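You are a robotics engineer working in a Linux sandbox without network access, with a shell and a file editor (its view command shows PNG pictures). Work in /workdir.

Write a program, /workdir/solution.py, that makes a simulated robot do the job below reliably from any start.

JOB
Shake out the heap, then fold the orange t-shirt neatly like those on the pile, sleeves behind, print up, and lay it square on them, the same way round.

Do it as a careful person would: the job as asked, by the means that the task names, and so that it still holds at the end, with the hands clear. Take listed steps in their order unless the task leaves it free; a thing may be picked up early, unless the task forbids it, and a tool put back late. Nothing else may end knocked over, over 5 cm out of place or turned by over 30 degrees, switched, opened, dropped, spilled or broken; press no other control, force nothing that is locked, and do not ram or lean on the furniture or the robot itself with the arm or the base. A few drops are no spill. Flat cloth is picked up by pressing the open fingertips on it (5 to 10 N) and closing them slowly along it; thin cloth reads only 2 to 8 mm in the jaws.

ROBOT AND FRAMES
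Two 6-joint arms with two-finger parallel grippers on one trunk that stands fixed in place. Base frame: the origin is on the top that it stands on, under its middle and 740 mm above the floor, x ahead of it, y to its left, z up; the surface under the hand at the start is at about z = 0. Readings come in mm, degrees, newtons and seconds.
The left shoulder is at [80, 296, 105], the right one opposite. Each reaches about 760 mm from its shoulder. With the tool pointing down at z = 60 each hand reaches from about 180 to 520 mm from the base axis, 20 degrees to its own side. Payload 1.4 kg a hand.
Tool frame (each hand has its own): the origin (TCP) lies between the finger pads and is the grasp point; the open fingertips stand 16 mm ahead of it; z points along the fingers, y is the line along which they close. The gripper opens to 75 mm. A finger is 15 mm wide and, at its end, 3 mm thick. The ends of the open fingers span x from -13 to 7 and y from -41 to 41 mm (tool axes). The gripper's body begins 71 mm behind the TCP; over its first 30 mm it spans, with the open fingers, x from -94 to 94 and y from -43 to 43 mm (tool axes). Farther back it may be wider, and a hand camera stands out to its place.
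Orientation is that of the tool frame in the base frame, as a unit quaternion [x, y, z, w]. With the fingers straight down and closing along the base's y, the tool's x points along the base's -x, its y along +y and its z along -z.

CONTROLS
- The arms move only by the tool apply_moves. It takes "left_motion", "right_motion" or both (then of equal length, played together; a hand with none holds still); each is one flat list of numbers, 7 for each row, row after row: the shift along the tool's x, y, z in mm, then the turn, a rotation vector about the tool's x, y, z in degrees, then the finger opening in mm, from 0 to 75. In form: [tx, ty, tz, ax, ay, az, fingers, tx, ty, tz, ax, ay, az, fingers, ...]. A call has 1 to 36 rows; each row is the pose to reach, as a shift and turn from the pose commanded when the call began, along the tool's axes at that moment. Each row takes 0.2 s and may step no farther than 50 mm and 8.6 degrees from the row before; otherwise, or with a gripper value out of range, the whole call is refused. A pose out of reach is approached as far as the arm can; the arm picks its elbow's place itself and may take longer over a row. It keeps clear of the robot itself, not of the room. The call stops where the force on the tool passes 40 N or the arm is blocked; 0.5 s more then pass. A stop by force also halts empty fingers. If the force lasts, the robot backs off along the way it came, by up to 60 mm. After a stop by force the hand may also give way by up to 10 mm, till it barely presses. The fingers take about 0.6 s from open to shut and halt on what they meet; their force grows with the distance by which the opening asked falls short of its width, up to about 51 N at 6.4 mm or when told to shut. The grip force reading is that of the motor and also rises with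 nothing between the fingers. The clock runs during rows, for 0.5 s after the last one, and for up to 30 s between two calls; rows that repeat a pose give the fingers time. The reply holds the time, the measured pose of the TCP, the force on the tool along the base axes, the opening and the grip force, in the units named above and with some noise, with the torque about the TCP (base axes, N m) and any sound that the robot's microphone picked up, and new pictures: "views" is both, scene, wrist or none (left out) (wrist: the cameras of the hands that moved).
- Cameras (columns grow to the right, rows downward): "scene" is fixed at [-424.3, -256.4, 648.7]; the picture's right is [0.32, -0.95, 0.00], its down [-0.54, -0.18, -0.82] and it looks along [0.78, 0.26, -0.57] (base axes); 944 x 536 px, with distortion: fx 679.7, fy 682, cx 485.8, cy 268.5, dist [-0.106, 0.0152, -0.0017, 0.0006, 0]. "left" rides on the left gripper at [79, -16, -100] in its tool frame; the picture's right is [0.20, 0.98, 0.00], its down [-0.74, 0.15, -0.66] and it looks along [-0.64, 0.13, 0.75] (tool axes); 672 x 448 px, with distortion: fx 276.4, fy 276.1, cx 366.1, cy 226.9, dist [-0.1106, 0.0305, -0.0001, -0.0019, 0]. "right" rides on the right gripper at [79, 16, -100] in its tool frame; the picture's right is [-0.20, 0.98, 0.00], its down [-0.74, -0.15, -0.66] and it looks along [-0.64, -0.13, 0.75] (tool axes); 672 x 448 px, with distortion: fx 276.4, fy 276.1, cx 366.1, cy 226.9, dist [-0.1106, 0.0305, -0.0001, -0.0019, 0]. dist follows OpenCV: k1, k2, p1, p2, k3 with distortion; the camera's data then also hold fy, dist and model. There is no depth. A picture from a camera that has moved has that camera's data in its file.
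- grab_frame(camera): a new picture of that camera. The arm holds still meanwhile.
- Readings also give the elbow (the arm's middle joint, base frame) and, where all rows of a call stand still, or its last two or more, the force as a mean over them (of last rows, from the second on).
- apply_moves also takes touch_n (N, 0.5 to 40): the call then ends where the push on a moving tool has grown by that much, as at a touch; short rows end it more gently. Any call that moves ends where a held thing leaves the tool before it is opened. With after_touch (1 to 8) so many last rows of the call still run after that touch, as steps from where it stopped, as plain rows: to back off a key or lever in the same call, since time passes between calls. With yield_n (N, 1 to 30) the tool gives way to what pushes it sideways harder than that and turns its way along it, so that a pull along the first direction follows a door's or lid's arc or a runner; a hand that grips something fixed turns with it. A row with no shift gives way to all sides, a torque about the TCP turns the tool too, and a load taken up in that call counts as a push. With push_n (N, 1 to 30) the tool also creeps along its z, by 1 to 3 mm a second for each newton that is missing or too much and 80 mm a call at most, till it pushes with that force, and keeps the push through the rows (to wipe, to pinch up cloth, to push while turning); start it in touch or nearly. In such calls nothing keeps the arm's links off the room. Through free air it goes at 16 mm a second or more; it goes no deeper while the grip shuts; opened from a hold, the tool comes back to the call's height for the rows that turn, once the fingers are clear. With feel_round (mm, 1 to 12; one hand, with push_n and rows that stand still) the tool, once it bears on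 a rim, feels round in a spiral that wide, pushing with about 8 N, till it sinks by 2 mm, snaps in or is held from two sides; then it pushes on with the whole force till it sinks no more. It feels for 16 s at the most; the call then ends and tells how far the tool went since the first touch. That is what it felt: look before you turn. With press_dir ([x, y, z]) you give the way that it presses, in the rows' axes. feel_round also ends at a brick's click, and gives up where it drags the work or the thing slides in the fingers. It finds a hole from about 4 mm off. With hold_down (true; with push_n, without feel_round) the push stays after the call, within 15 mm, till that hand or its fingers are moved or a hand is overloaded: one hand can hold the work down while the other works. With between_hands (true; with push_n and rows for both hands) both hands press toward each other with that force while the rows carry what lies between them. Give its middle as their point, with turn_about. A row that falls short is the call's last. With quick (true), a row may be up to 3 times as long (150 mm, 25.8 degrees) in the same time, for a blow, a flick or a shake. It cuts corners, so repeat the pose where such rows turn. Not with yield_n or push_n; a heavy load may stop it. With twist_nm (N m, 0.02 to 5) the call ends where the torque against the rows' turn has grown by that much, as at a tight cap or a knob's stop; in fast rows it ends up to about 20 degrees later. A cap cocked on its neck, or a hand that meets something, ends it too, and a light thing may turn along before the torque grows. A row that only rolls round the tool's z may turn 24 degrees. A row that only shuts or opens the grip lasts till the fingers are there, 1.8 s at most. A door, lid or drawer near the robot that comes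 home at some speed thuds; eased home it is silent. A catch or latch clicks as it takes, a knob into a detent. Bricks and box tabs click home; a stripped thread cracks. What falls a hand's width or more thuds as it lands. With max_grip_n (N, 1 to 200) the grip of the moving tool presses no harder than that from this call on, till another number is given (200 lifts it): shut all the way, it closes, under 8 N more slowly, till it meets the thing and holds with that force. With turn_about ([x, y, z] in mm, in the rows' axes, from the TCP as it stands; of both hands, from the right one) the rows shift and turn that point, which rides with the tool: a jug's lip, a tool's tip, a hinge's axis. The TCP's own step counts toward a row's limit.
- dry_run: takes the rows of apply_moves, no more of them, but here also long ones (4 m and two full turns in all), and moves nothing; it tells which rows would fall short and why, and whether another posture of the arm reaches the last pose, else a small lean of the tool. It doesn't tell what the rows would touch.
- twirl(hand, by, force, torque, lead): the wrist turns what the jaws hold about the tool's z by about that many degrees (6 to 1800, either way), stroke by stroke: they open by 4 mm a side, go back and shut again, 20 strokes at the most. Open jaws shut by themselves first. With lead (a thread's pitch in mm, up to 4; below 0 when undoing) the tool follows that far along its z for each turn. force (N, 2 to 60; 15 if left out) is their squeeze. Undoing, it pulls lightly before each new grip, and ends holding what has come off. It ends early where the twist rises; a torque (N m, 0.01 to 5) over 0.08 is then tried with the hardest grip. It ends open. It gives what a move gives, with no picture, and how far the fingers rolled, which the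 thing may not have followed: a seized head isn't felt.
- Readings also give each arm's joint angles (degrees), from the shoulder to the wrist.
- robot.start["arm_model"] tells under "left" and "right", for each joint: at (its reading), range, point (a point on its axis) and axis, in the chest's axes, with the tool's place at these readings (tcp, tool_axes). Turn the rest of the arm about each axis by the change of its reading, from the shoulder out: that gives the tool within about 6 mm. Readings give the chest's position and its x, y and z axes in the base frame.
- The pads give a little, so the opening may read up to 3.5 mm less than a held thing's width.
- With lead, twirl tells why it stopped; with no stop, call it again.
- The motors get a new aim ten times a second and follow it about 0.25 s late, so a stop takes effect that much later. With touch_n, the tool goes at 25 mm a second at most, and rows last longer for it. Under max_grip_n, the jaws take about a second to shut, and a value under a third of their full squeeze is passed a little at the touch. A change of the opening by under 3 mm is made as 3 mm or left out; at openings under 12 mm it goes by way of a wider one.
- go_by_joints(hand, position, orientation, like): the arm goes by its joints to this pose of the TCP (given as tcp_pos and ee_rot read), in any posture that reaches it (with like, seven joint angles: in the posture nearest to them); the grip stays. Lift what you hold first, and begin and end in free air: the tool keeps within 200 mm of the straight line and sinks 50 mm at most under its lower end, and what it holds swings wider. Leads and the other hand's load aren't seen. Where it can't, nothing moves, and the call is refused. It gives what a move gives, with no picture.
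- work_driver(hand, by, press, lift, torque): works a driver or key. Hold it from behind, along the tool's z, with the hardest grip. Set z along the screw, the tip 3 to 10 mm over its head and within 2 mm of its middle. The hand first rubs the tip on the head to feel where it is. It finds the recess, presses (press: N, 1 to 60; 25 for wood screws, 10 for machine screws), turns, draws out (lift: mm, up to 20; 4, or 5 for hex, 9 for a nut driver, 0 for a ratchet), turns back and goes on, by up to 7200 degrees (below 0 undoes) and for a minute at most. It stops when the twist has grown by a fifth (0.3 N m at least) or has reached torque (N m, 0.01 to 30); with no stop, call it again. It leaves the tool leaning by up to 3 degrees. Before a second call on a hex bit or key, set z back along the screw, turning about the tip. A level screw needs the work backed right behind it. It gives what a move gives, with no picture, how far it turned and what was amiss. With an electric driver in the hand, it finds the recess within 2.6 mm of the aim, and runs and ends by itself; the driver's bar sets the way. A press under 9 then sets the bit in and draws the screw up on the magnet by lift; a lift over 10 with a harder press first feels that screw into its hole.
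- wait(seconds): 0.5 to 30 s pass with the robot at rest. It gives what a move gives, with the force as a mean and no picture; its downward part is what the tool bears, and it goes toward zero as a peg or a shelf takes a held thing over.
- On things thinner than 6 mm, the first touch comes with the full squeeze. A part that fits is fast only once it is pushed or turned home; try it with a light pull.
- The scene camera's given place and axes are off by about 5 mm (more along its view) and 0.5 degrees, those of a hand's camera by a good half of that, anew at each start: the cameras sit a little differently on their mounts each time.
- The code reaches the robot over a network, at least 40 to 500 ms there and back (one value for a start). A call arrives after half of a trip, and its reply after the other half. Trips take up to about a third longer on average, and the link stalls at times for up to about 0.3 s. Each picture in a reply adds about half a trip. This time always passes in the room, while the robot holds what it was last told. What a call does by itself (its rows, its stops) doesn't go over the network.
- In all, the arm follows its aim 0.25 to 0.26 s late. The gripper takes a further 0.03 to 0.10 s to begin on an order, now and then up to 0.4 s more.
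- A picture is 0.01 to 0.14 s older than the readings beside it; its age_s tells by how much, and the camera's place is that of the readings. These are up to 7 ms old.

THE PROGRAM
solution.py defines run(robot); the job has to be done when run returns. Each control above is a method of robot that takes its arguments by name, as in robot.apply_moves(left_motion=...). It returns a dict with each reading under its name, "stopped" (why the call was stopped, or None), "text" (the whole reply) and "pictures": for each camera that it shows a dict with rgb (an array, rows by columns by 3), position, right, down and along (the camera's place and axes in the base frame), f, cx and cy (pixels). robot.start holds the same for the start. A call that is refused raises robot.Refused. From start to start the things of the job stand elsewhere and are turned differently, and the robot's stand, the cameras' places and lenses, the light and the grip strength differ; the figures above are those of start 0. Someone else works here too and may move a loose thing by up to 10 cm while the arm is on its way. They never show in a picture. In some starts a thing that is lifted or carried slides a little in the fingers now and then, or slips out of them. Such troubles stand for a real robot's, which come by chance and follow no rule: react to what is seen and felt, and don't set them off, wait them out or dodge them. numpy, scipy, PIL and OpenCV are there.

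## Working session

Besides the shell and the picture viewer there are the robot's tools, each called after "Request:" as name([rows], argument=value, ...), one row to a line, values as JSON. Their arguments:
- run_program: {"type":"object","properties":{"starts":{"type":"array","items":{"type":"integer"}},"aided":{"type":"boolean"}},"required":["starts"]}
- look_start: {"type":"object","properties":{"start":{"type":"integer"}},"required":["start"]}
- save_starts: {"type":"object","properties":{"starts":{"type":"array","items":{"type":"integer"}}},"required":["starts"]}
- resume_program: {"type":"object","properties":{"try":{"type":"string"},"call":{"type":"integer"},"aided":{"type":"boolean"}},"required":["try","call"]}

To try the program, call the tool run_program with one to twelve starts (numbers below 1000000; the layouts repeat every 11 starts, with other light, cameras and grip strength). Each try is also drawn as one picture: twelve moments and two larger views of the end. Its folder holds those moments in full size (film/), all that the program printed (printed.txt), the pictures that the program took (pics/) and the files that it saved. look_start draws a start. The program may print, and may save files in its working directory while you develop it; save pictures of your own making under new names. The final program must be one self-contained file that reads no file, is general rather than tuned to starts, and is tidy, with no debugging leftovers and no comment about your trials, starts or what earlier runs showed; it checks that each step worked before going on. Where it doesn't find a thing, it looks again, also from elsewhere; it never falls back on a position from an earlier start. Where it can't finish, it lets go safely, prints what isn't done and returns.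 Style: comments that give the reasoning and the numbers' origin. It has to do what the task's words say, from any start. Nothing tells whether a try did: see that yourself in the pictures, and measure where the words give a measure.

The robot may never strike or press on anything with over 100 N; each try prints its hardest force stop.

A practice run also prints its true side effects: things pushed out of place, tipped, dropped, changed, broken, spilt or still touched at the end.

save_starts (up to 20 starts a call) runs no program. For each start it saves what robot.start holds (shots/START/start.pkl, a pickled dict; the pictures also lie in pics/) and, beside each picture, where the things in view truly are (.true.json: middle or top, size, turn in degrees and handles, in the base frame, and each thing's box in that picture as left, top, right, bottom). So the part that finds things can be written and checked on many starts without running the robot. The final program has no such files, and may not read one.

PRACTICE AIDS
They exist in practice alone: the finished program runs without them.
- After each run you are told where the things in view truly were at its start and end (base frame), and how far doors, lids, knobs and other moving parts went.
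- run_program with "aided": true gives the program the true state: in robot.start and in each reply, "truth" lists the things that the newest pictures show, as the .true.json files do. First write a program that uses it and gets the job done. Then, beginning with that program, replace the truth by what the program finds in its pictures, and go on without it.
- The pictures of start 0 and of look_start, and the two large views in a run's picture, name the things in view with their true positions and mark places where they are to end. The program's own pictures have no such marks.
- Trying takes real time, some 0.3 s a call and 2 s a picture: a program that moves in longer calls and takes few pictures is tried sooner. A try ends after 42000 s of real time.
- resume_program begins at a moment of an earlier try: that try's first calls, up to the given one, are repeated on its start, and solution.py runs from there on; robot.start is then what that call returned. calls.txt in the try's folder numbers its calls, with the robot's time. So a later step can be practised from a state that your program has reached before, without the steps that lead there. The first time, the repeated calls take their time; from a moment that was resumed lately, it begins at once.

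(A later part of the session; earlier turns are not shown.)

View /workdir/tmp/a.png

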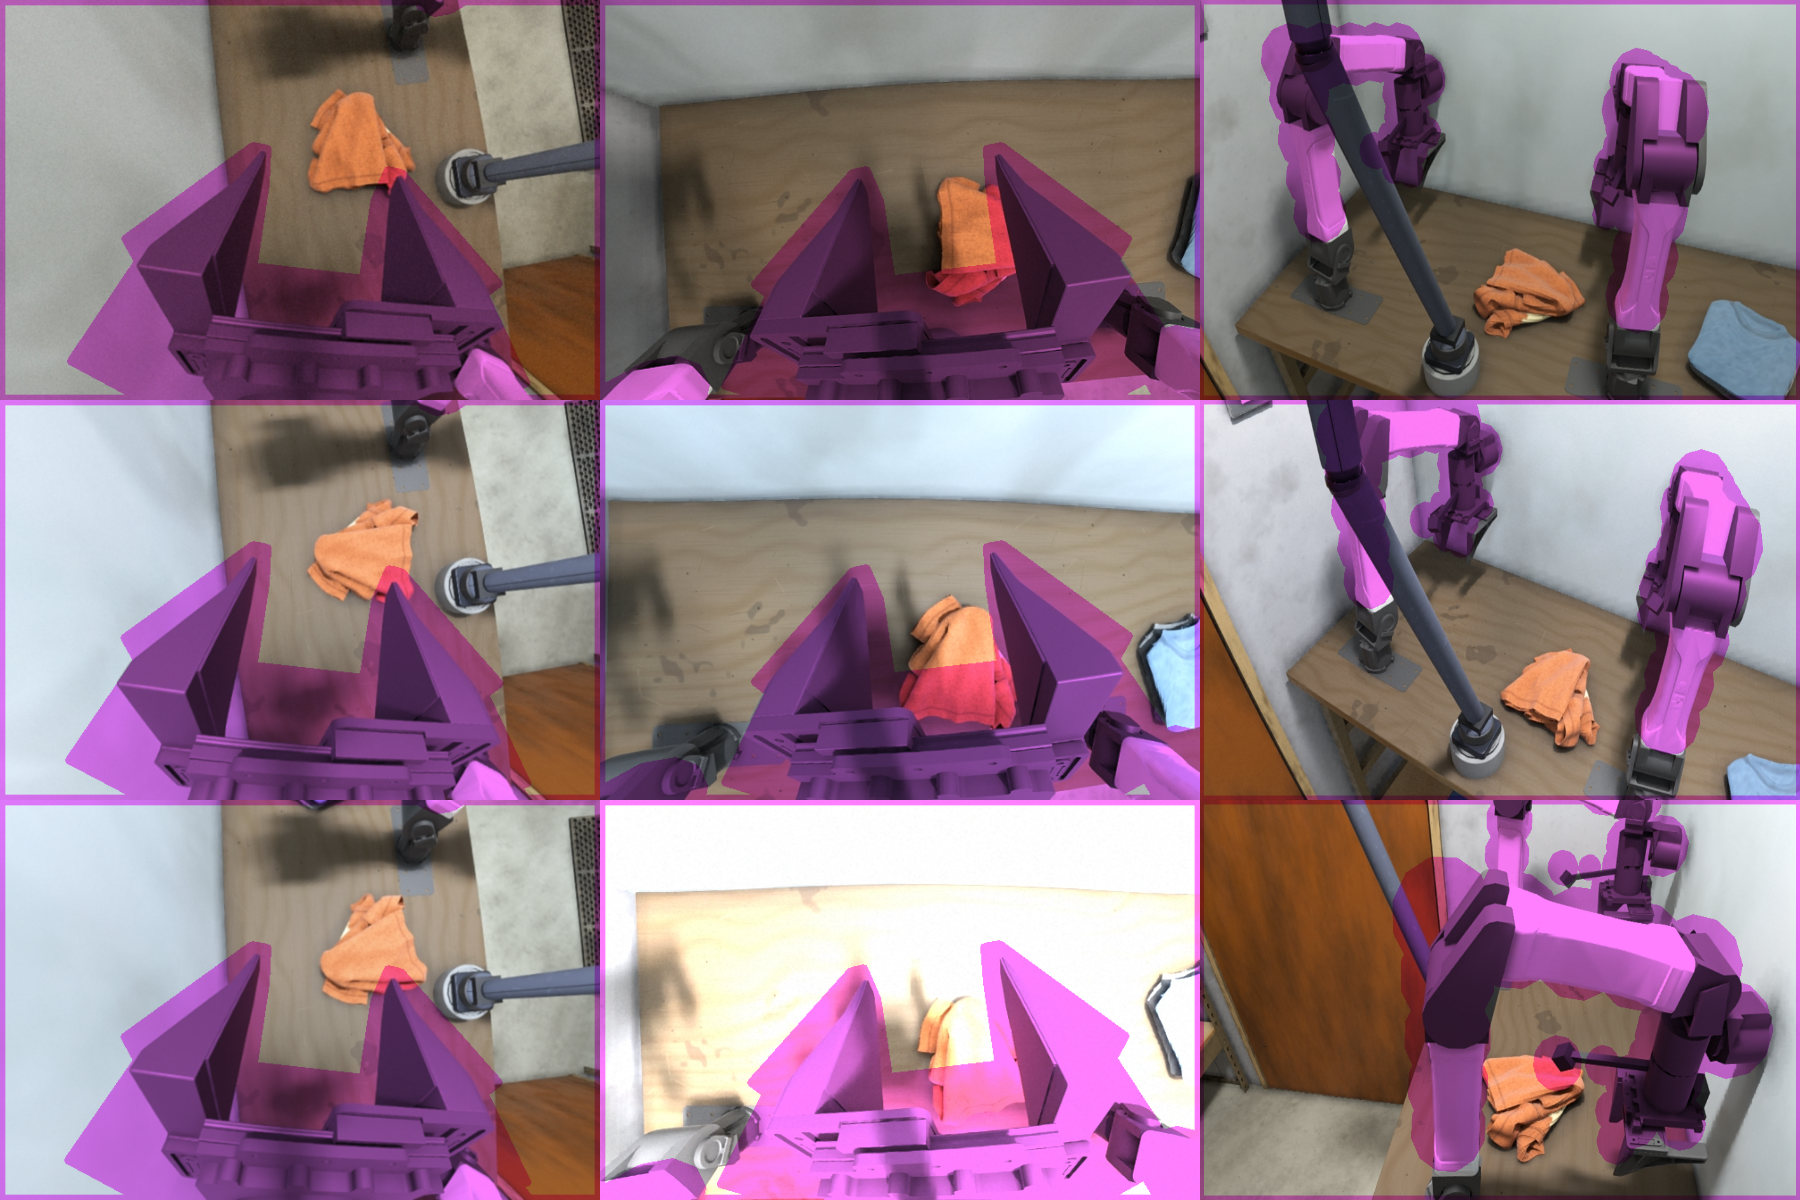

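```bash
cd /workdir; ls; ls src dev tmp runs; wc -l src/* dev/*; cat src/a_motion.py
```

```text
dev
pics
runs
shots
solution.py
src
start0
tmp
dev:
e1.py
e2.py
e3.py
lib0.py
lib1.py

runs:
002_start12
003_start0
004_start0
004_start2
004_start5
004_start6
005_start0
005_start2
005_start3
005_start4
005_start5
005_start6
005_start7
005_start8

src:
a_motion.py
b_vision.py

tmp:
a.png
b.png
ba.py
ba1.txt
ba2.txt
chroma.py
fitm.py
kin.py
mont.py
sph.py
t1.py
views.py
vis.py
  307 src/a_motion.py
  216 src/b_vision.py
   16 dev/e1.py
   36 dev/e2.py
   43 dev/e3.py
   98 dev/lib0.py
   22 dev/lib1.py
  738 total
import cv2
import numpy as np
from scipy import ndimage
from scipy.spatial.transform import Rotation

HANDS = ("left", "right")
OTHER = {"left": "right", "right": "left"}
SIDE = {"left": 1.0, "right": -1.0}          # sign of the arm's y
JOINTS = [0, 1, 3, 4, 5, 6]                  # the third of the seven readings is a dummy
TIP = np.array([-3.0, 0.0, 16.0])            # middle of the fingertips' ends, tool frame
OPEN = 75.0
ROW_MM, ROW_DEG = 48.0, 8.3                  # just inside a row's limits of 50 mm and 8.6 degrees


class Trouble(Exception):
    """A step did not work; the message says what was seen or felt."""


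# ---------------------------------------------------------------- geometry

def unit(v):
    v = np.asarray(v, float)
    return v / (np.linalg.norm(v, axis=-1, keepdims=True) + 1e-12)


def heading(v):
    return float(np.degrees(np.arctan2(v[1], v[0])))


def direction(degrees):
    return np.array([np.cos(np.radians(degrees)), np.sin(np.radians(degrees))])


def wrap(degrees):
    return (degrees + 180.0) % 360.0 - 180.0


def turn(rotvec_degrees):
    return Rotation.from_rotvec(np.radians(rotvec_degrees)).as_matrix()


def turn_between(a, b):
    """Rotation vector (degrees, in a's axes) that takes orientation a to b."""
    return np.degrees(Rotation.from_matrix(a.T @ b).as_rotvec())


def tool(yaw, lean=0.0):
    """Fingers down, closing square to the heading `yaw` and leaning to point that way."""
    return turn([0, 0, yaw]) @ turn([0, 180.0 - lean, 0])


def xyz(xy, z):
    return np.array([xy[0], xy[1], z], float)


# ---------------------------------------------------------------- one arm

class Room:
    """The bounds of the free space over the table, and the robot's fixed parts as balls."""

    def __init__(self):
        self.far, self.left, self.right = 435.0, 440.0, -420.0      # cautious, until measured
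        mast = [[0, 0, 30, 55], [0, 0, 90, 40], [-25, 0, 170, 30], [-50, 0, 250, 30]]
        columns = [[60, side * 300, z, 45] for side in (1, -1) for z in (30, 90)]
        self.fixed = np.array(mast + columns, float)


class Arm:
    """Kinematics of one arm, both as the motors read it and as it truly stands."""

    # Balls that cover the hand, tool frame: x, y, z, radius (from the gripper's stated spans).
    HAND = np.array([[-45, 0, -160, 38], [-45, 0, -115, 40], [-70, 32, -72, 24], [-70, -32, -72, 24],
                     [-15, 25, -62, 26], [-15, -25, -62, 26], [30, 0, -110, 16], [85, 0, -105, 24],
                     [-3, 22, -14, 20], [-3, -22, -14, 20]], float)

    def __init__(self, name, start, room):
        model, chest = start["arm_model"][name], np.array(start["chest position"])
        self.name, self.room = name, room
        self.zero = np.array(model["at"])[JOINTS]
        self.limits = np.array(model["range"])[JOINTS] + [2.0, -2.0]
        axes = unit(np.array(model["axis"])[JOINTS])
        self.cross = np.cross(np.eye(3), axes[:, None])
        self.axes, self.points = axes, np.array(model["point"])[JOINTS] + chest
        self.base = self.points[0, :2]
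        self.tcp = np.array(model["tcp"]) + chest
        self.axes0 = Rotation.from_matrix(np.array(model["tool_axes"]).T).as_matrix()
        _, shoulder, elbow, wrist, motor, _ = self.points
        ahead = axes[4] * np.sign((motor - wrist) @ axes[4])
        hump = 55 * unit(np.cross(wrist - elbow, axes[2]))     # the forearm starts off the elbow's axis
        balls = [(1, shoulder + f * (elbow - shoulder), 40) for f in (0.25, 0.5, 0.75, 1.0)]
        balls += [(2, elbow + f * (wrist - elbow) + (1 - f) * hump, 40) for f in (0, 0.25, 0.5, 0.75, 1)]
        balls += [(3, motor + 25 * ahead, 42)]
        balls += [(5, self.tcp + self.axes0 @ b[:3], b[3]) for b in self.HAND]
        self.link, self.centres, self.radii = (np.array(v) for v in zip(*balls))
        # What the calibration finds: joint offsets, a shift, and how the camera sits on its mount.
        self.offset, self.shift = np.zeros(6), np.zeros(3)
        self.mount_turn, self.mount_shift = np.zeros(3), np.zeros(3)
        lens = start["pictures"][name]
        place, axes_now = np.array(start[name + "_tcp_pos"]), Rotation.from_quat(start[name + "_ee_rot"]).as_matrix()
        self.lens_at = axes_now.T @ (lens["position"] - place)
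        self.lens_axes = axes_now.T @ np.stack([lens["right"], lens["down"], lens["along"]], 1)
        self.q, self.grip = self.zero.copy(), OPEN         # as commanded
        self.commanded = (place, axes_now)

    def links(self, q):
        """Each link's turn and shift away from the start posture, for rows of joint readings."""
        angle = np.radians(np.atleast_2d(q) - self.zero)[..., None, None]
        own = np.eye(3) + np.sin(angle) * self.cross + (1 - np.cos(angle)) * (self.cross @ self.cross)
        slip = self.points - (own @ self.points[..., None])[..., 0]
        turns, shifts = [own[:, 0]], [slip[:, 0]]
        for i in range(1, 6):
            shifts.append(shifts[-1] + (turns[-1] @ slip[:, i, :, None])[..., 0])
            turns.append(turns[-1] @ own[:, i])
        return np.stack(turns, 1), np.stack(shifts, 1)

    def read_pose(self, q):
        turns, shifts = self.links(q)
        return turns[:, 5] @ self.tcp + shifts[:, 5], turns[:, 5] @ self.axes0

    def true_pose(self, q):
        """TCP, tool axes and the balls' centres, with the calibration applied."""
        turns, shifts = self.links(q + self.offset)
        shifts = shifts + self.shift
        balls = (turns[:, self.link] @ self.centres[..., None])[..., 0] + shifts[:, self.link]
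        return turns[:, 5] @ self.tcp + shifts[:, 5], turns[:, 5] @ self.axes0, balls

    def tip(self, q=None):
        tcp, axes, _ = self.true_pose(self.q if q is None else q)
        return tcp[0] + axes[0] @ TIP

    def orientation(self, q=None):
        return self.true_pose(self.q if q is None else q)[1][0]

    def lens(self, tcp, axes):
        return tcp + axes @ (self.lens_at + self.mount_shift), axes @ turn(self.mount_turn) @ self.lens_axes

    def balls(self, q=None):
        return np.c_[self.true_pose(self.q if q is None else q)[2][0], self.radii]

    def crowding(self, q, balls, others):
        """By how many mm (or degrees) each clearance is missed; zeros where there is room."""
        room, r = self.room, self.radii
        hand, n = balls[:, -len(self.HAND):], len(balls)
        gaps = [room.far - 12 - r - balls[..., 0], room.left - 12 - r - balls[..., 1],
                balls[..., 1] - r - 12 - room.right, (balls[..., 2] - r - 4)[:, :-2],
                2 * (q - self.limits[:, 0]), 2 * (self.limits[:, 1] - q)]
        # The robot blocks its arms some 35 mm from each other, and nearer than that to itself.
        for mine, mine_r, theirs, their_r, margin in (
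                (balls[:, 4:], r[4:], others[None, :, :3], others[:, 3], 38),
                (hand, self.HAND[:, 3], room.fixed[None, :, :3], room.fixed[:, 3], 15),
                (hand, self.HAND[:, 3], balls[:, :4], r[:4], 12)):
            apart = np.linalg.norm(mine[:, :, None] - theirs[:, None], axis=-1)
            gaps.append((apart - mine_r[:, None] - their_r - margin).min(2).reshape(n, -1))
        return np.maximum(-np.hstack(gaps), 0)

    def solve(self, task, q, others, steps=40):
        """The posture near q that best meets task(tcp, axes) = 0 while it keeps its clearances.

        Returns the posture, the cost that remains and the worst missed clearance."""
        probe = np.vstack([np.zeros(6), 0.02 * np.eye(6)])
        best, damping = None, 0.02
        for _ in range(steps):
            tcp, axes, balls = self.true_pose(q + probe)
            crowding = self.crowding(q + probe, balls, others)
            miss = np.hstack([task(tcp, axes), 2 * crowding])
            cost = miss[0] @ miss[0]
            if best is None or cost < best[1]:
                settled = best is not None and best[1] - cost < 1e-3 * cost + 0.01
                best, damping = (q, cost, crowding[0].max(), miss), damping / 3
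                if settled:
                    break
            else:
                damping = 6 * damping + 0.05
            slope = (best[3][1:] - best[3][0]) / 0.02
            step = np.linalg.solve(slope @ slope.T + damping * np.eye(6), -slope @ best[3][0])
            q = best[0] + step * min(1.0, 25.0 / (np.abs(step).max() + 1e-9))
        return best[:3]


def reach(tip, axes, firm=(0.6, 0.2, 0.4), exact=3.0):
    """Task: the fingertips at `tip`. The orientation gives way, most easily about the closing line."""
    def task(tcp, now):
        return np.hstack([exact * (tcp + now @ TIP - tip), turn_between(axes, now) * firm])
    return task


# ---------------------------------------------------------------- both arms

class Mover:
    """Plans paths in joint space and plays them as rows."""

    def __init__(self, robot):
        self.robot, self.reply, self.room = robot, robot.start, Room()
        self.arms = {h: Arm(h, robot.start, self.room) for h in HANDS}
        for h in HANDS:
            self.anchor(h)

    def joints(self, h):
        return np.array(self.reply[h + "_joint angles"])[JOINTS]

    def anchor(self, h):
        """Rows count from the commanded pose, which can't be read: command the present one."""
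        arm, place, quaternion = self.arms[h], self.reply[h + "_tcp_pos"], self.reply[h + "_ee_rot"]
        arm.q, arm.commanded = self.joints(h), (np.array(place), Rotation.from_quat(quaternion).as_matrix())
        try:
            self.reply = self.robot.go_by_joints(hand=h, position=list(place), orientation=list(quaternion),
                                                 like=list(self.reply[h + "_joint angles"]))
        except self.robot.Refused:
            pass            # the measured pose is then the best guess, good to some millimetres

    def posture(self, h, tip, axes, near=None, others=None, **weights):
        arm = self.arms[h]
        others = self.arms[OTHER[h]].balls() if others is None else others
        return arm.solve(reach(np.asarray(tip, float), axes, **weights), arm.q if near is None else near, others)

    def postures(self, aims, near):
        """Postures for {hand: (tip, axes)}; with two hands, each makes room for the other."""
        q = dict(near)
        for lap in range(1 if len(aims) == 1 else 3):
            for h, (tip, axes) in aims.items():
                others = self.arms[OTHER[h]].balls(q[OTHER[h]])
                if len(aims) == 2 and lap < 2:      # share the way out: first half the overlap each
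                    others = others - [0, 0, 0, (1000, 15)[lap]]
                q[h] = self.posture(h, tip, axes, q[h], others)[0]
        return q

    def stretch_of(self, h, a, b):
        """The share of one row's limit that the step between two postures takes."""
        tcp, axes = self.arms[h].read_pose(np.array([a, b]))
        return max(np.linalg.norm(tcp[1] - tcp[0]) / ROW_MM, np.linalg.norm(turn_between(*axes)) / ROW_DEG)

    def leg(self, a, b, hands, straight, pace, rows):
        """Postures, one a row, from a to b; the fingertips go straight, or as the joints take them."""
        def blend(f):
            return {h: a[h] + f * (b[h] - a[h]) for h in HANDS}

        quarters = [blend(f) for f in np.linspace(0, 1, 5)]
        length = max(sum(self.stretch_of(h, u[h], v[h]) for u, v in zip(quarters, quarters[1:])) for h in hands)
        n = max(rows, int(np.ceil(1.05 * length / pace)))
        path = [a]
        for k in range(1, n):
            f, guide, q = k / n, blend(k / n), dict(path[-1])
            for h in hands:
                arm = self.arms[h]
                tip = (1 - f) * arm.tip(a[h]) + f * arm.tip(b[h]) if straight else arm.tip(guide[h])
                task = reach(tip, arm.orientation(guide[h]), (0.5, 0.5, 0.5), 3.0 if straight else 0.3)
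                q[h] = arm.solve(task, q[h] + (b[h] - a[h]) / n, self.arms[OTHER[h]].balls(guide[OTHER[h]]), 8)[0]
            path.append(q)
        return path[1:] + [b]

    def move(self, *steps, pace=1.0, **options):
        """Plays steps in one go. A step holds for each moving hand (tip, axes) or a joint posture.

        It may also hold "grip" (one opening, or one a hand), "rows" (at least so many) and "pace"
        (share of the greatest speed). Returns None, or why the robot stopped short."""
        hands = [h for h in HANDS if any(h in s or h in np.atleast_1d(s.get("hold", ())) for s in steps)]
        q = {h: self.arms[h].q for h in HANDS}
        grip = {h: self.arms[h].grip for h in HANDS}
        limit = 3.0 if options.get("quick") else 1.0
        rows = []
        for step in steps:
            aims = {h: step[h] for h in hands if isinstance(step.get(h), tuple)}
            given = {h: np.asarray(step[h], float) for h in hands if h in step and h not in aims}
            goal = self.postures(aims, {**q, **given}) if aims else {**q, **given}
            path = self.leg(q, goal, hands, step.get("straight", not given), limit * step.get("pace", pace),
                            step.get("rows", 1))
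            want = step.get("grip", {})
            want = {**grip, **(want if isinstance(want, dict) else dict.fromkeys(hands, want))}
            for k, there in enumerate(path, 1):
                parts = int(max(self.stretch_of(h, q[h], there[h]) for h in hands) / limit) + 1
                for part in range(1, parts + 1):
                    f = (k - 1 + part / parts) / len(path)
                    rows.append({h: (q[h] + part / parts * (there[h] - q[h]), grip[h] + f * (want[h] - grip[h]))
                                 for h in hands})
                q = there
            grip = want
        for first in range(0, len(rows), 36):
            why = self.play(rows[first:first + 36], options)
            if why:
                return why
        return None

    def play(self, rows, options):
        motions, poses = {}, {}
        for h in rows[0]:
            place, axes = self.arms[h].commanded
            poses[h] = self.arms[h].read_pose(np.array([row[h][0] for row in rows]))
            table = np.c_[(poses[h][0] - place) @ axes, turn_between(axes, poses[h][1]), [row[h][1] for row in rows]]
            motions[h + "_motion"] = table.ravel().tolist()
        self.reply = self.robot.apply_moves(**motions, **options)
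        why = self.reply["stopped"]
        for h in rows[0]:
            arm = self.arms[h]
            arm.q, arm.grip = rows[-1][h]
            arm.commanded = (poses[h][0][-1], poses[h][1][-1])
            # Pressing and sagging leave the hand up to 25 mm from its command; more is a cut-off call.
            if not why and np.linalg.norm(self.reply[h + "_tcp_pos"] - arm.commanded[0]) > 35:
                why = "the %s hand fell short of its path" % h
        if why:
            for h in rows[0]:
                arm = self.arms[h]
                arm.q = self.joints(h)
                arm.commanded = (np.array(self.reply[h + "_tcp_pos"]),
                                 Rotation.from_quat(self.reply[h + "_ee_rot"]).as_matrix())
                if arm.grip > 0 or self.reply[h + "_opening"] > 15:
                    arm.grip = float(np.clip(self.reply[h + "_opening"], 0, OPEN))
        return why
```

```bash
cd /workdir; cat src/b_vision.py; cat tmp/vis.py; cat tmp/mont.py; cat tmp/t1.py
```

```text
# ---------------------------------------------------------------- pictures

class Picture:
    """A picture with its lens and the camera's best known place."""

    def __init__(self, data, hand=None, q=None, grip=OPEN):
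        self.rgb, self.hand, self.q, self.grip = data["rgb"], hand, q, grip
        self.matrix = np.array([[data["f"], 0, data["cx"]], [0, data.get("fy", data["f"]), data["cy"]], [0, 0, 1.0]])
        self.dist = np.array(data.get("dist", np.zeros(5)), float)
        self.place = np.array(data["position"], float)
        self.axes = np.stack([data["right"], data["down"], data["along"]], 1).astype(float)
        self.wood = None

    def project(self, points):
        d = (np.asarray(points, float) - self.place) @ self.axes
        x, y = (d[..., i] / np.maximum(d[..., 2], 1.0) for i in (0, 1))
        k1, k2, p1, p2, k3 = self.dist
        r2 = x * x + y * y
        k = 1 + r2 * (k1 + r2 * (k2 + r2 * k3))
        uv = np.stack([x * k + 2 * p1 * x * y + p2 * (r2 + 2 * x * x), y * k + p1 * (r2 + 2 * y * y) + 2 * p2 * x * y], -1)
        uv = uv * self.matrix.diagonal()[:2] + self.matrix[:2, 2]
        return np.where(((d[..., 2] > 1) & (r2 < 3.5))[..., None], uv, -1000.0).astype(np.float32)

    def sample(self, image, points, outside=0):
        uv = self.project(points)
        return cv2.remap(image, uv[..., 0], uv[..., 1], cv2.INTER_LINEAR, borderValue=(outside,) * 4)

    def logs(self):
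        return np.log(cv2.GaussianBlur(self.rgb.astype(np.float32), (0, 0), 0.7) + 4)


class Grid:
    """A map of part of the table: rows run against x and columns against y."""

    def __init__(self, x, y, cell):
        self.cell, self.corner = cell, np.array([x[1], y[1]], float)
        self.xy = np.stack(np.meshgrid(np.arange(x[1], x[0], -cell), np.arange(y[1], y[0], -cell), indexing="ij"), -1)

    def at(self, z):
        return np.dstack([self.xy, np.full(self.xy.shape[:2], float(z))])

    def to_xy(self, row_col):
        return self.corner - self.cell * np.asarray(row_col, float)

    def to_cell(self, xy):
        return (self.corner - np.asarray(xy, float)) / self.cell

    def read(self, image, xy):
        cells = self.to_cell(xy)
        return ndimage.map_coordinates(np.asarray(image, np.float32), [cells[..., 0], cells[..., 1]], order=1, mode="nearest")


def blur(image, sigma, weight=None):
    if weight is None:
        return cv2.GaussianBlur(np.asarray(image, np.float32), (0, 0), sigma)
    return blur(image * weight, sigma) / (blur(weight, sigma) + 1e-4)


def disc(radius):
    return cv2.getStructuringElement(cv2.MORPH_ELLIPSE, (2 * int(radius) + 1,) * 2)


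def morph(mask, operation, radius):
    return cv2.morphologyEx(mask.astype(np.uint8), operation, disc(radius)) > 0


def chroma(logs):
    """log(R/G) and log(G/B): shade drops out, and a colour cast only shifts them."""
    return logs[..., :2] - logs[..., 1:]


def unhidden(picture, arms):
    """Which pixels are not covered by the camera's own gripper or by an arm."""
    free = np.ones(picture.rgb.shape[:2], np.uint8)
    for h, arm in arms.items():
        balls = picture.balls[h]
        if h == picture.hand:
            balls = balls[:9]
            tcp, axes, _ = arm.true_pose(picture.q)
            half = picture.grip / 2
            parts = [[(x, s * (half + w), z) for x, w, z in ((9, -3, 19), (9, 5, 19), (-15, -3, 19), (-15, 5, 19),
                                                             (10, -3, -58), (10, 30, -52), (-96, -3, -58), (-96, 30, -52))]
                     for s in (1, -1)]
            parts.append([(x, y, z) for x in (6, -96) for y in np.linspace(-62, 62, 7) for z in (-54, -85)])
            for part in parts:
                uv = picture.project(tcp[0] + np.array(part, float) @ axes[0].T)
                cv2.fillConvexPoly(free, cv2.convexHull(uv[uv[:, 0] > -999].astype(np.int32)), 0)
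        for ball in balls:
            sight = unit(ball[:3] - picture.place)
            across = unit(np.cross(sight, [0.3, 0.2, 1.0]))
            ring = np.array([direction(a) for a in range(0, 360, 30)]) @ [across, np.cross(sight, across)]
            uv = picture.project(ball[:3] + 1.1 * ball[3] * ring)
            if (uv[:, 0] > -999).sum() > 2:
                cv2.fillConvexPoly(free, cv2.convexHull(uv[uv[:, 0] > -999].astype(np.int32)), 0)
    free[:2], free[-2:], free[:, :2], free[:, -2:] = 0, 0, 0, 0
    return cv2.erode(free, disc(4))


def wood_colour(picture):
    """The chroma of the bare table in this picture: the commonest one where the table should be."""
    if picture.wood is None:
        points = Grid((100, 420), (-420, 420), 5.0).at(0)
        seen = picture.sample(picture.free, points) > 0
        colours = picture.sample(chroma(picture.logs()), points)[seen]
        counts, a, b = np.histogram2d(*colours.T, bins=75, range=[[-0.4, 1.1]] * 2)
        i, j = np.unravel_index(blur(counts, 1.2).argmax(), counts.shape)
        picture.wood = np.array([a[i], b[j]], np.float32) + 0.01
    return picture.wood


def bare_wood(picture, grid):
    """Log brightness of the table from above, and where bare wood is seen."""
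    points = grid.at(0)
    logs = picture.sample(picture.logs(), points)
    off = np.abs(blur(chroma(logs), 1.5) - wood_colour(picture))
    bare = (picture.sample(picture.free, points) > 0) & (off[..., 0] < 0.08) & (off[..., 1] < 0.11)
    return logs.mean(-1), bare & (logs[..., 0] < np.log(252))


# ---------------------------------------------------------------- calibration

def grain(picture, grid):
    """The wood's grain and marks from above, evened out in contrast so that shadows drop out."""
    shade, bare = bare_wood(picture, grid)
    steep = picture.place[2] / np.linalg.norm(grid.at(0) - picture.place, axis=-1) > 0.42
    bare = morph(morph(bare & steep, cv2.MORPH_CLOSE, 1), cv2.MORPH_ERODE, 2).astype(np.float32)
    detail = blur(shade, 1.0, bare) - blur(shade, 3.5, bare)
    return bare * detail / np.sqrt(blur(detail ** 2, 8, bare) + 1e-5), cv2.blur(bare, (49, 49))


def match_grain(first, second, grid, search, tolerance):
    """Pairs of table points that show the same patch of grain in two pictures."""
    (a, a_share), (b, b_share), half = first, second, 24
    b = cv2.copyMakeBorder(b, *[search] * 4, cv2.BORDER_CONSTANT)
    pairs = []
    for i in range(half, a.shape[0] - half, half):
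        for j in range(half, a.shape[1] - half, half):
            if a_share[i, j] < 0.7 or b_share[i, j] < 0.6:
                continue
            fit = cv2.matchTemplate(b[i - half:i + half + 1 + 2 * search, j - half:j + half + 1 + 2 * search],
                                    a[i - half:i + half + 1, j - half:j + half + 1], cv2.TM_CCORR_NORMED)
            _, top, _, (x, y) = cv2.minMaxLoc(fit)
            if top > 0.4 and 0 < x < 2 * search and 0 < y < 2 * search:
                dy, dx = ((q - p) / (2 * (2 * top - p - q) + 1e-9)
                          for p, q in ((fit[y - 1, x], fit[y + 1, x]), (fit[y, x - 1], fit[y, x + 1])))
                pairs.append(grid.to_xy([[i, j], [i + y + dy - search, j + x + dx - search]]))
    if len(pairs) < 6:
        return np.zeros((0, 2, 2))
    pairs = np.array(pairs)
    _, agree = cv2.estimateAffine2D(pairs[:, 0].copy(), pairs[:, 1].copy(), ransacReprojThreshold=tolerance)
    return pairs[agree.ravel() > 0] if agree is not None and agree.sum() >= 6 else pairs[:0]


def camera_slopes(arm, q):
    """How a hand camera's turn (degrees) and place (mm) follow the arm's 15 unknown errors."""
    turns, shifts = arm.links(np.array([q, arm.zero]))
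    axes = (turns @ arm.axes[..., None])[..., 0]
    points = (turns @ arm.points[..., None])[..., 0] + shifts
    tcp, tool_axes = arm.read_pose(np.array([q, arm.zero]))
    # The errors are taken about the start posture, where the TCP is right to a few millimetres.
    home = np.radians(np.cross(axes[1], tcp[1] - points[1])).T
    swing = np.radians(np.cross(axes[0], arm.lens(tcp[0], tool_axes[0])[0] - points[0])).T
    none = np.zeros((3, 3))
    return np.block([[axes[0].T, none, tool_axes[0], none], [swing - home, np.eye(3), none, tool_axes[0]]]), home


def calibrate(pictures, arms):
    """Finds the arms' and cameras' errors that make all pictures agree about the table's grain.

    The hands stand 2 to 6 degrees from their readings, which is centimetres on the table. Nearly
    all of it acts as fixed offsets of the wrist's joints. Returns the number of matched patches."""
    n, grid = len(pictures), Grid((-50, 450), (-640, 640), 1.5)
    spread = np.r_[0.4, 0.4, 0.5, 2.0, 2.0, 2.5, [2.5] * 3, [0.3] * 3, [2.2] * 3]
    slopes, own = np.zeros((n, 6, 2, 15)), np.tile([0.5] * 3 + [6.0] * 3, (n, 1))      # scene camera, as stated
    for i, p in enumerate(pictures):
        if p.hand:
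            slopes[i, :, HANDS.index(p.hand)] = camera_slopes(arms[p.hand], p.q)[0]
            own[i] = [0.25] * 3 + [1.0] * 3            # play in the joints, different in each picture
    slopes, prior = slopes.reshape(6 * n, 30), np.tile(spread, 2) ** 2
    stiffness = np.linalg.inv(slopes * prior @ slopes.T + np.diag(own.ravel() ** 2))
    places, axes = np.array([p.place for p in pictures]), np.array([p.axes for p in pictures])
    errors, count = np.zeros((n, 6)), 0

    def on_table(errors, which, rays):
        origin, ray = (places + errors[:, 3:])[which], ((turn(errors[:, :3]) @ axes)[which] @ rays[..., None])[..., 0]
        return origin[:, :2] - ray[:, :2] * (origin[:, 2] / ray[:, 2])[:, None]

    for search, scale in ((30, 6.0), (8, 1.5)):          # coarse, then fine: cells to search, mm to tolerate
        grains = [grain(p, grid) for p in pictures]
        found = [(i, j, match_grain(grains[i], grains[j], grid, search, 2 * scale)) for i in range(n) for j in range(i)]
        which = np.concatenate([np.tile([i, j], (len(m), 1)) for i, j, m in found])
        spots, count = np.concatenate([m for _, _, m in found]), len(which)
        if count == 0:
            break
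        sight = np.dstack([spots, np.zeros((count, 2))]) - np.array([p.place for p in pictures])[which]
        rays = (sight[:, :, None] @ np.array([p.axes for p in pictures])[which])[:, :, 0]
        for _ in range(8):
            hits = [on_table(errors, which[:, s], rays[:, s]) for s in (0, 1)]
            miss, slope = hits[0] - hits[1], np.zeros((count, 2, n, 6))
            for k, nudge in enumerate(0.01 * np.eye(6)):
                for s, sign in ((0, 100), (1, -100)):
                    slope[np.arange(count), :, which[:, s], k] = sign * (on_table(errors + nudge, which[:, s], rays[:, s]) - hits[s])
            # Neighbouring patches overlap and err together, so each counts as if good to 3 mm only.
            weight = np.repeat(1 / (1 + (miss ** 2).sum(1) / scale ** 2) / 9, 2)
            slope = slope.reshape(2 * count, 6 * n)
            errors -= np.linalg.solve(slope.T * weight @ slope + stiffness,
                                      slope.T @ (weight * miss.ravel()) + stiffness @ errors.ravel()).reshape(n, 6)
        for p, place, frame, error in zip(pictures, places, axes, errors):
            p.place, p.axes = place + error[3:], turn(error[:3]) @ frame
    for h, found in zip(HANDS, (prior * (slopes.T @ stiffness @ errors.ravel())).reshape(2, 15)):
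        arm = arms[h]
        arm.shift = found[6:9] - camera_slopes(arm, arm.zero)[1] @ found[:6]
        arm.offset, arm.mount_turn, arm.mount_shift = found[:6], found[9:12], found[12:]
    return count
import numpy as np, cv2, pickle, json
def project(cam,P):
    P=np.asarray(P,float); d=P-np.asarray(cam['position'])
    z=d@np.asarray(cam['along']); zz=np.where(z>1,z,1)
    x=d@np.asarray(cam['right'])/zz; y=d@np.asarray(cam['down'])/zz
    k1,k2,p1,p2,k3=cam['dist']; r2=x*x+y*y
    k=1+k1*r2+k2*r2*r2+k3*r2**3
    u=cam['f']*(x*k+2*p1*x*y+p2*(r2+2*x*x))+cam['cx']; v=cam['fy']*(y*k+p1*(r2+2*y*y)+2*p2*x*y)+cam['cy']
    bad=(z<=1)|(r2>4)
    return np.stack([np.where(bad,-1e4,u),np.where(bad,-1e4,v)],-1)
def top(cam,z=0,x0=-150,x1=550,y0=-800,y1=650,s=1.0,grid=True):
    xs=np.arange(x1,x0,-1/s); ys=np.arange(y1,y0,-1/s)
    X,Y=np.meshgrid(xs,ys,indexing='ij')
    uv=project(cam,np.stack([X,Y,np.full_like(X,z)],-1)).astype(np.float32)
    im=cv2.remap(np.ascontiguousarray(cam['rgb'][...,::-1]),uv[...,0],uv[...,1],cv2.INTER_LINEAR)
    if grid:
        for x in range(-100,600,100):
            r=int((x1-x)*s); cv2.line(im,(0,r),(im.shape[1],r),(0,255,0),1) if 0 else None
            for y in range(-800,700,100):
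                c=int((y1-y)*s); cv2.drawMarker(im,(c,r),(0,255,0),cv2.MARKER_CROSS,6)
                if x==0: cv2.putText(im,str(y),(c,im.shape[0]-5),0,.4,(0,255,255))
            cv2.putText(im,str(x),(0,r),0,.4,(0,255,255))
    return im
def load(png):
    c=json.load(open(png[:-4]+'.json')); c['rgb']=cv2.imread(png)[...,::-1].copy()
    for k in ('position','right','down','along','dist'): c[k]=np.array(c[k],float)
    return c
import sys,glob,cv2,numpy as np,os
# mont.py out cols width files...
out=sys.argv[1]; cols=int(sys.argv[2]); W=int(sys.argv[3]); ims=[]
fs=sys.argv[4:]
H=None
for f in fs:
    im=cv2.imread(f)
    if H is None: H=int(W*im.shape[0]/im.shape[1])
    s=min(W/im.shape[1],H/im.shape[0]); im=cv2.resize(im,None,fx=s,fy=s,interpolation=cv2.INTER_AREA if s<1 else cv2.INTER_CUBIC)
    c=np.zeros((H,W,3),np.uint8); c[:min(H,im.shape[0]),:min(W,im.shape[1])]=im[:H,:W]
    parts=f.split('/'); run=[p for p in parts if '_start' in p]
    cv2.putText(c,(run[0].replace('start','') if run else '')+' '+os.path.basename(f)[:-4],(3,14),0,.5,(0,255,255),1); ims.append(c)
while len(ims)%cols: ims.append(np.zeros_like(ims[0]))
cv2.imwrite(out,np.vstack([np.hstack(ims[i:i+cols]) for i in range(0,len(ims),cols)]))
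import sys,pickle,time
exec(open('/workdir/src/a_motion.py').read()+open('/workdir/src/b_vision.py').read())
np.set_printoptions(suppress=True,linewidth=170)
ims=[]
for st in (0,2,5,4):
    s=pickle.load(open(f'../shots/{st}/start.pkl','rb')); room=Room(); arms={h:Arm(h,s,room) for h in HANDS}
    rec=pickle.load(open(f'../runs/005_start{st}/rec.pkl','rb')); pics=[]; cur={h:arms[h].zero for h in HANDS}; nh={'left':0,'right':0}
    for r in rec:
        cur[r['h']]=r['q']; nh[r['h']]+=r['tag']=='h'
        if r['tag'] in('start','v480','v400x') or r['tag']=='h' and nh[r['h']]==2:
            c=r['cam']; c['rgb']=cv2.imdecode(c['rgb'],1); p=Picture(c,r['h'],r['q']); p.balls={h:arms[h].balls(cur[h]) for h in HANDS}; pics.append(p)
    p=Picture(s['pictures']['scene']); p.balls={h:arms[h].balls() for h in HANDS}; pics.append(p)
    for p in pics: p.free=unhidden(p,arms)
    t=time.time(); n=calibrate(pics,arms); print(st,len(pics),n,time.time()-t)
    for h in HANDS:
        a=arms[h]; q=np.array([71,18,87,75,90,-54.]); print('  ',h,a.offset.round(1),a.shift.round(1),a.mount_shift.round(1),(a.true_pose(q)[0]-a.read_pose(q)[0]).round(1))
    for p in (pics[2],pics[6],pics[-1]):
        im=p.rgb[...,::-1].copy(); im[p.free==0,1]//=2; ims.append(cv2.resize(im,(600,400)))
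cv2.imwrite('a.png',np.vstack([np.hstack(ims[i:i+3]) for i in (0,3,9)]))
```

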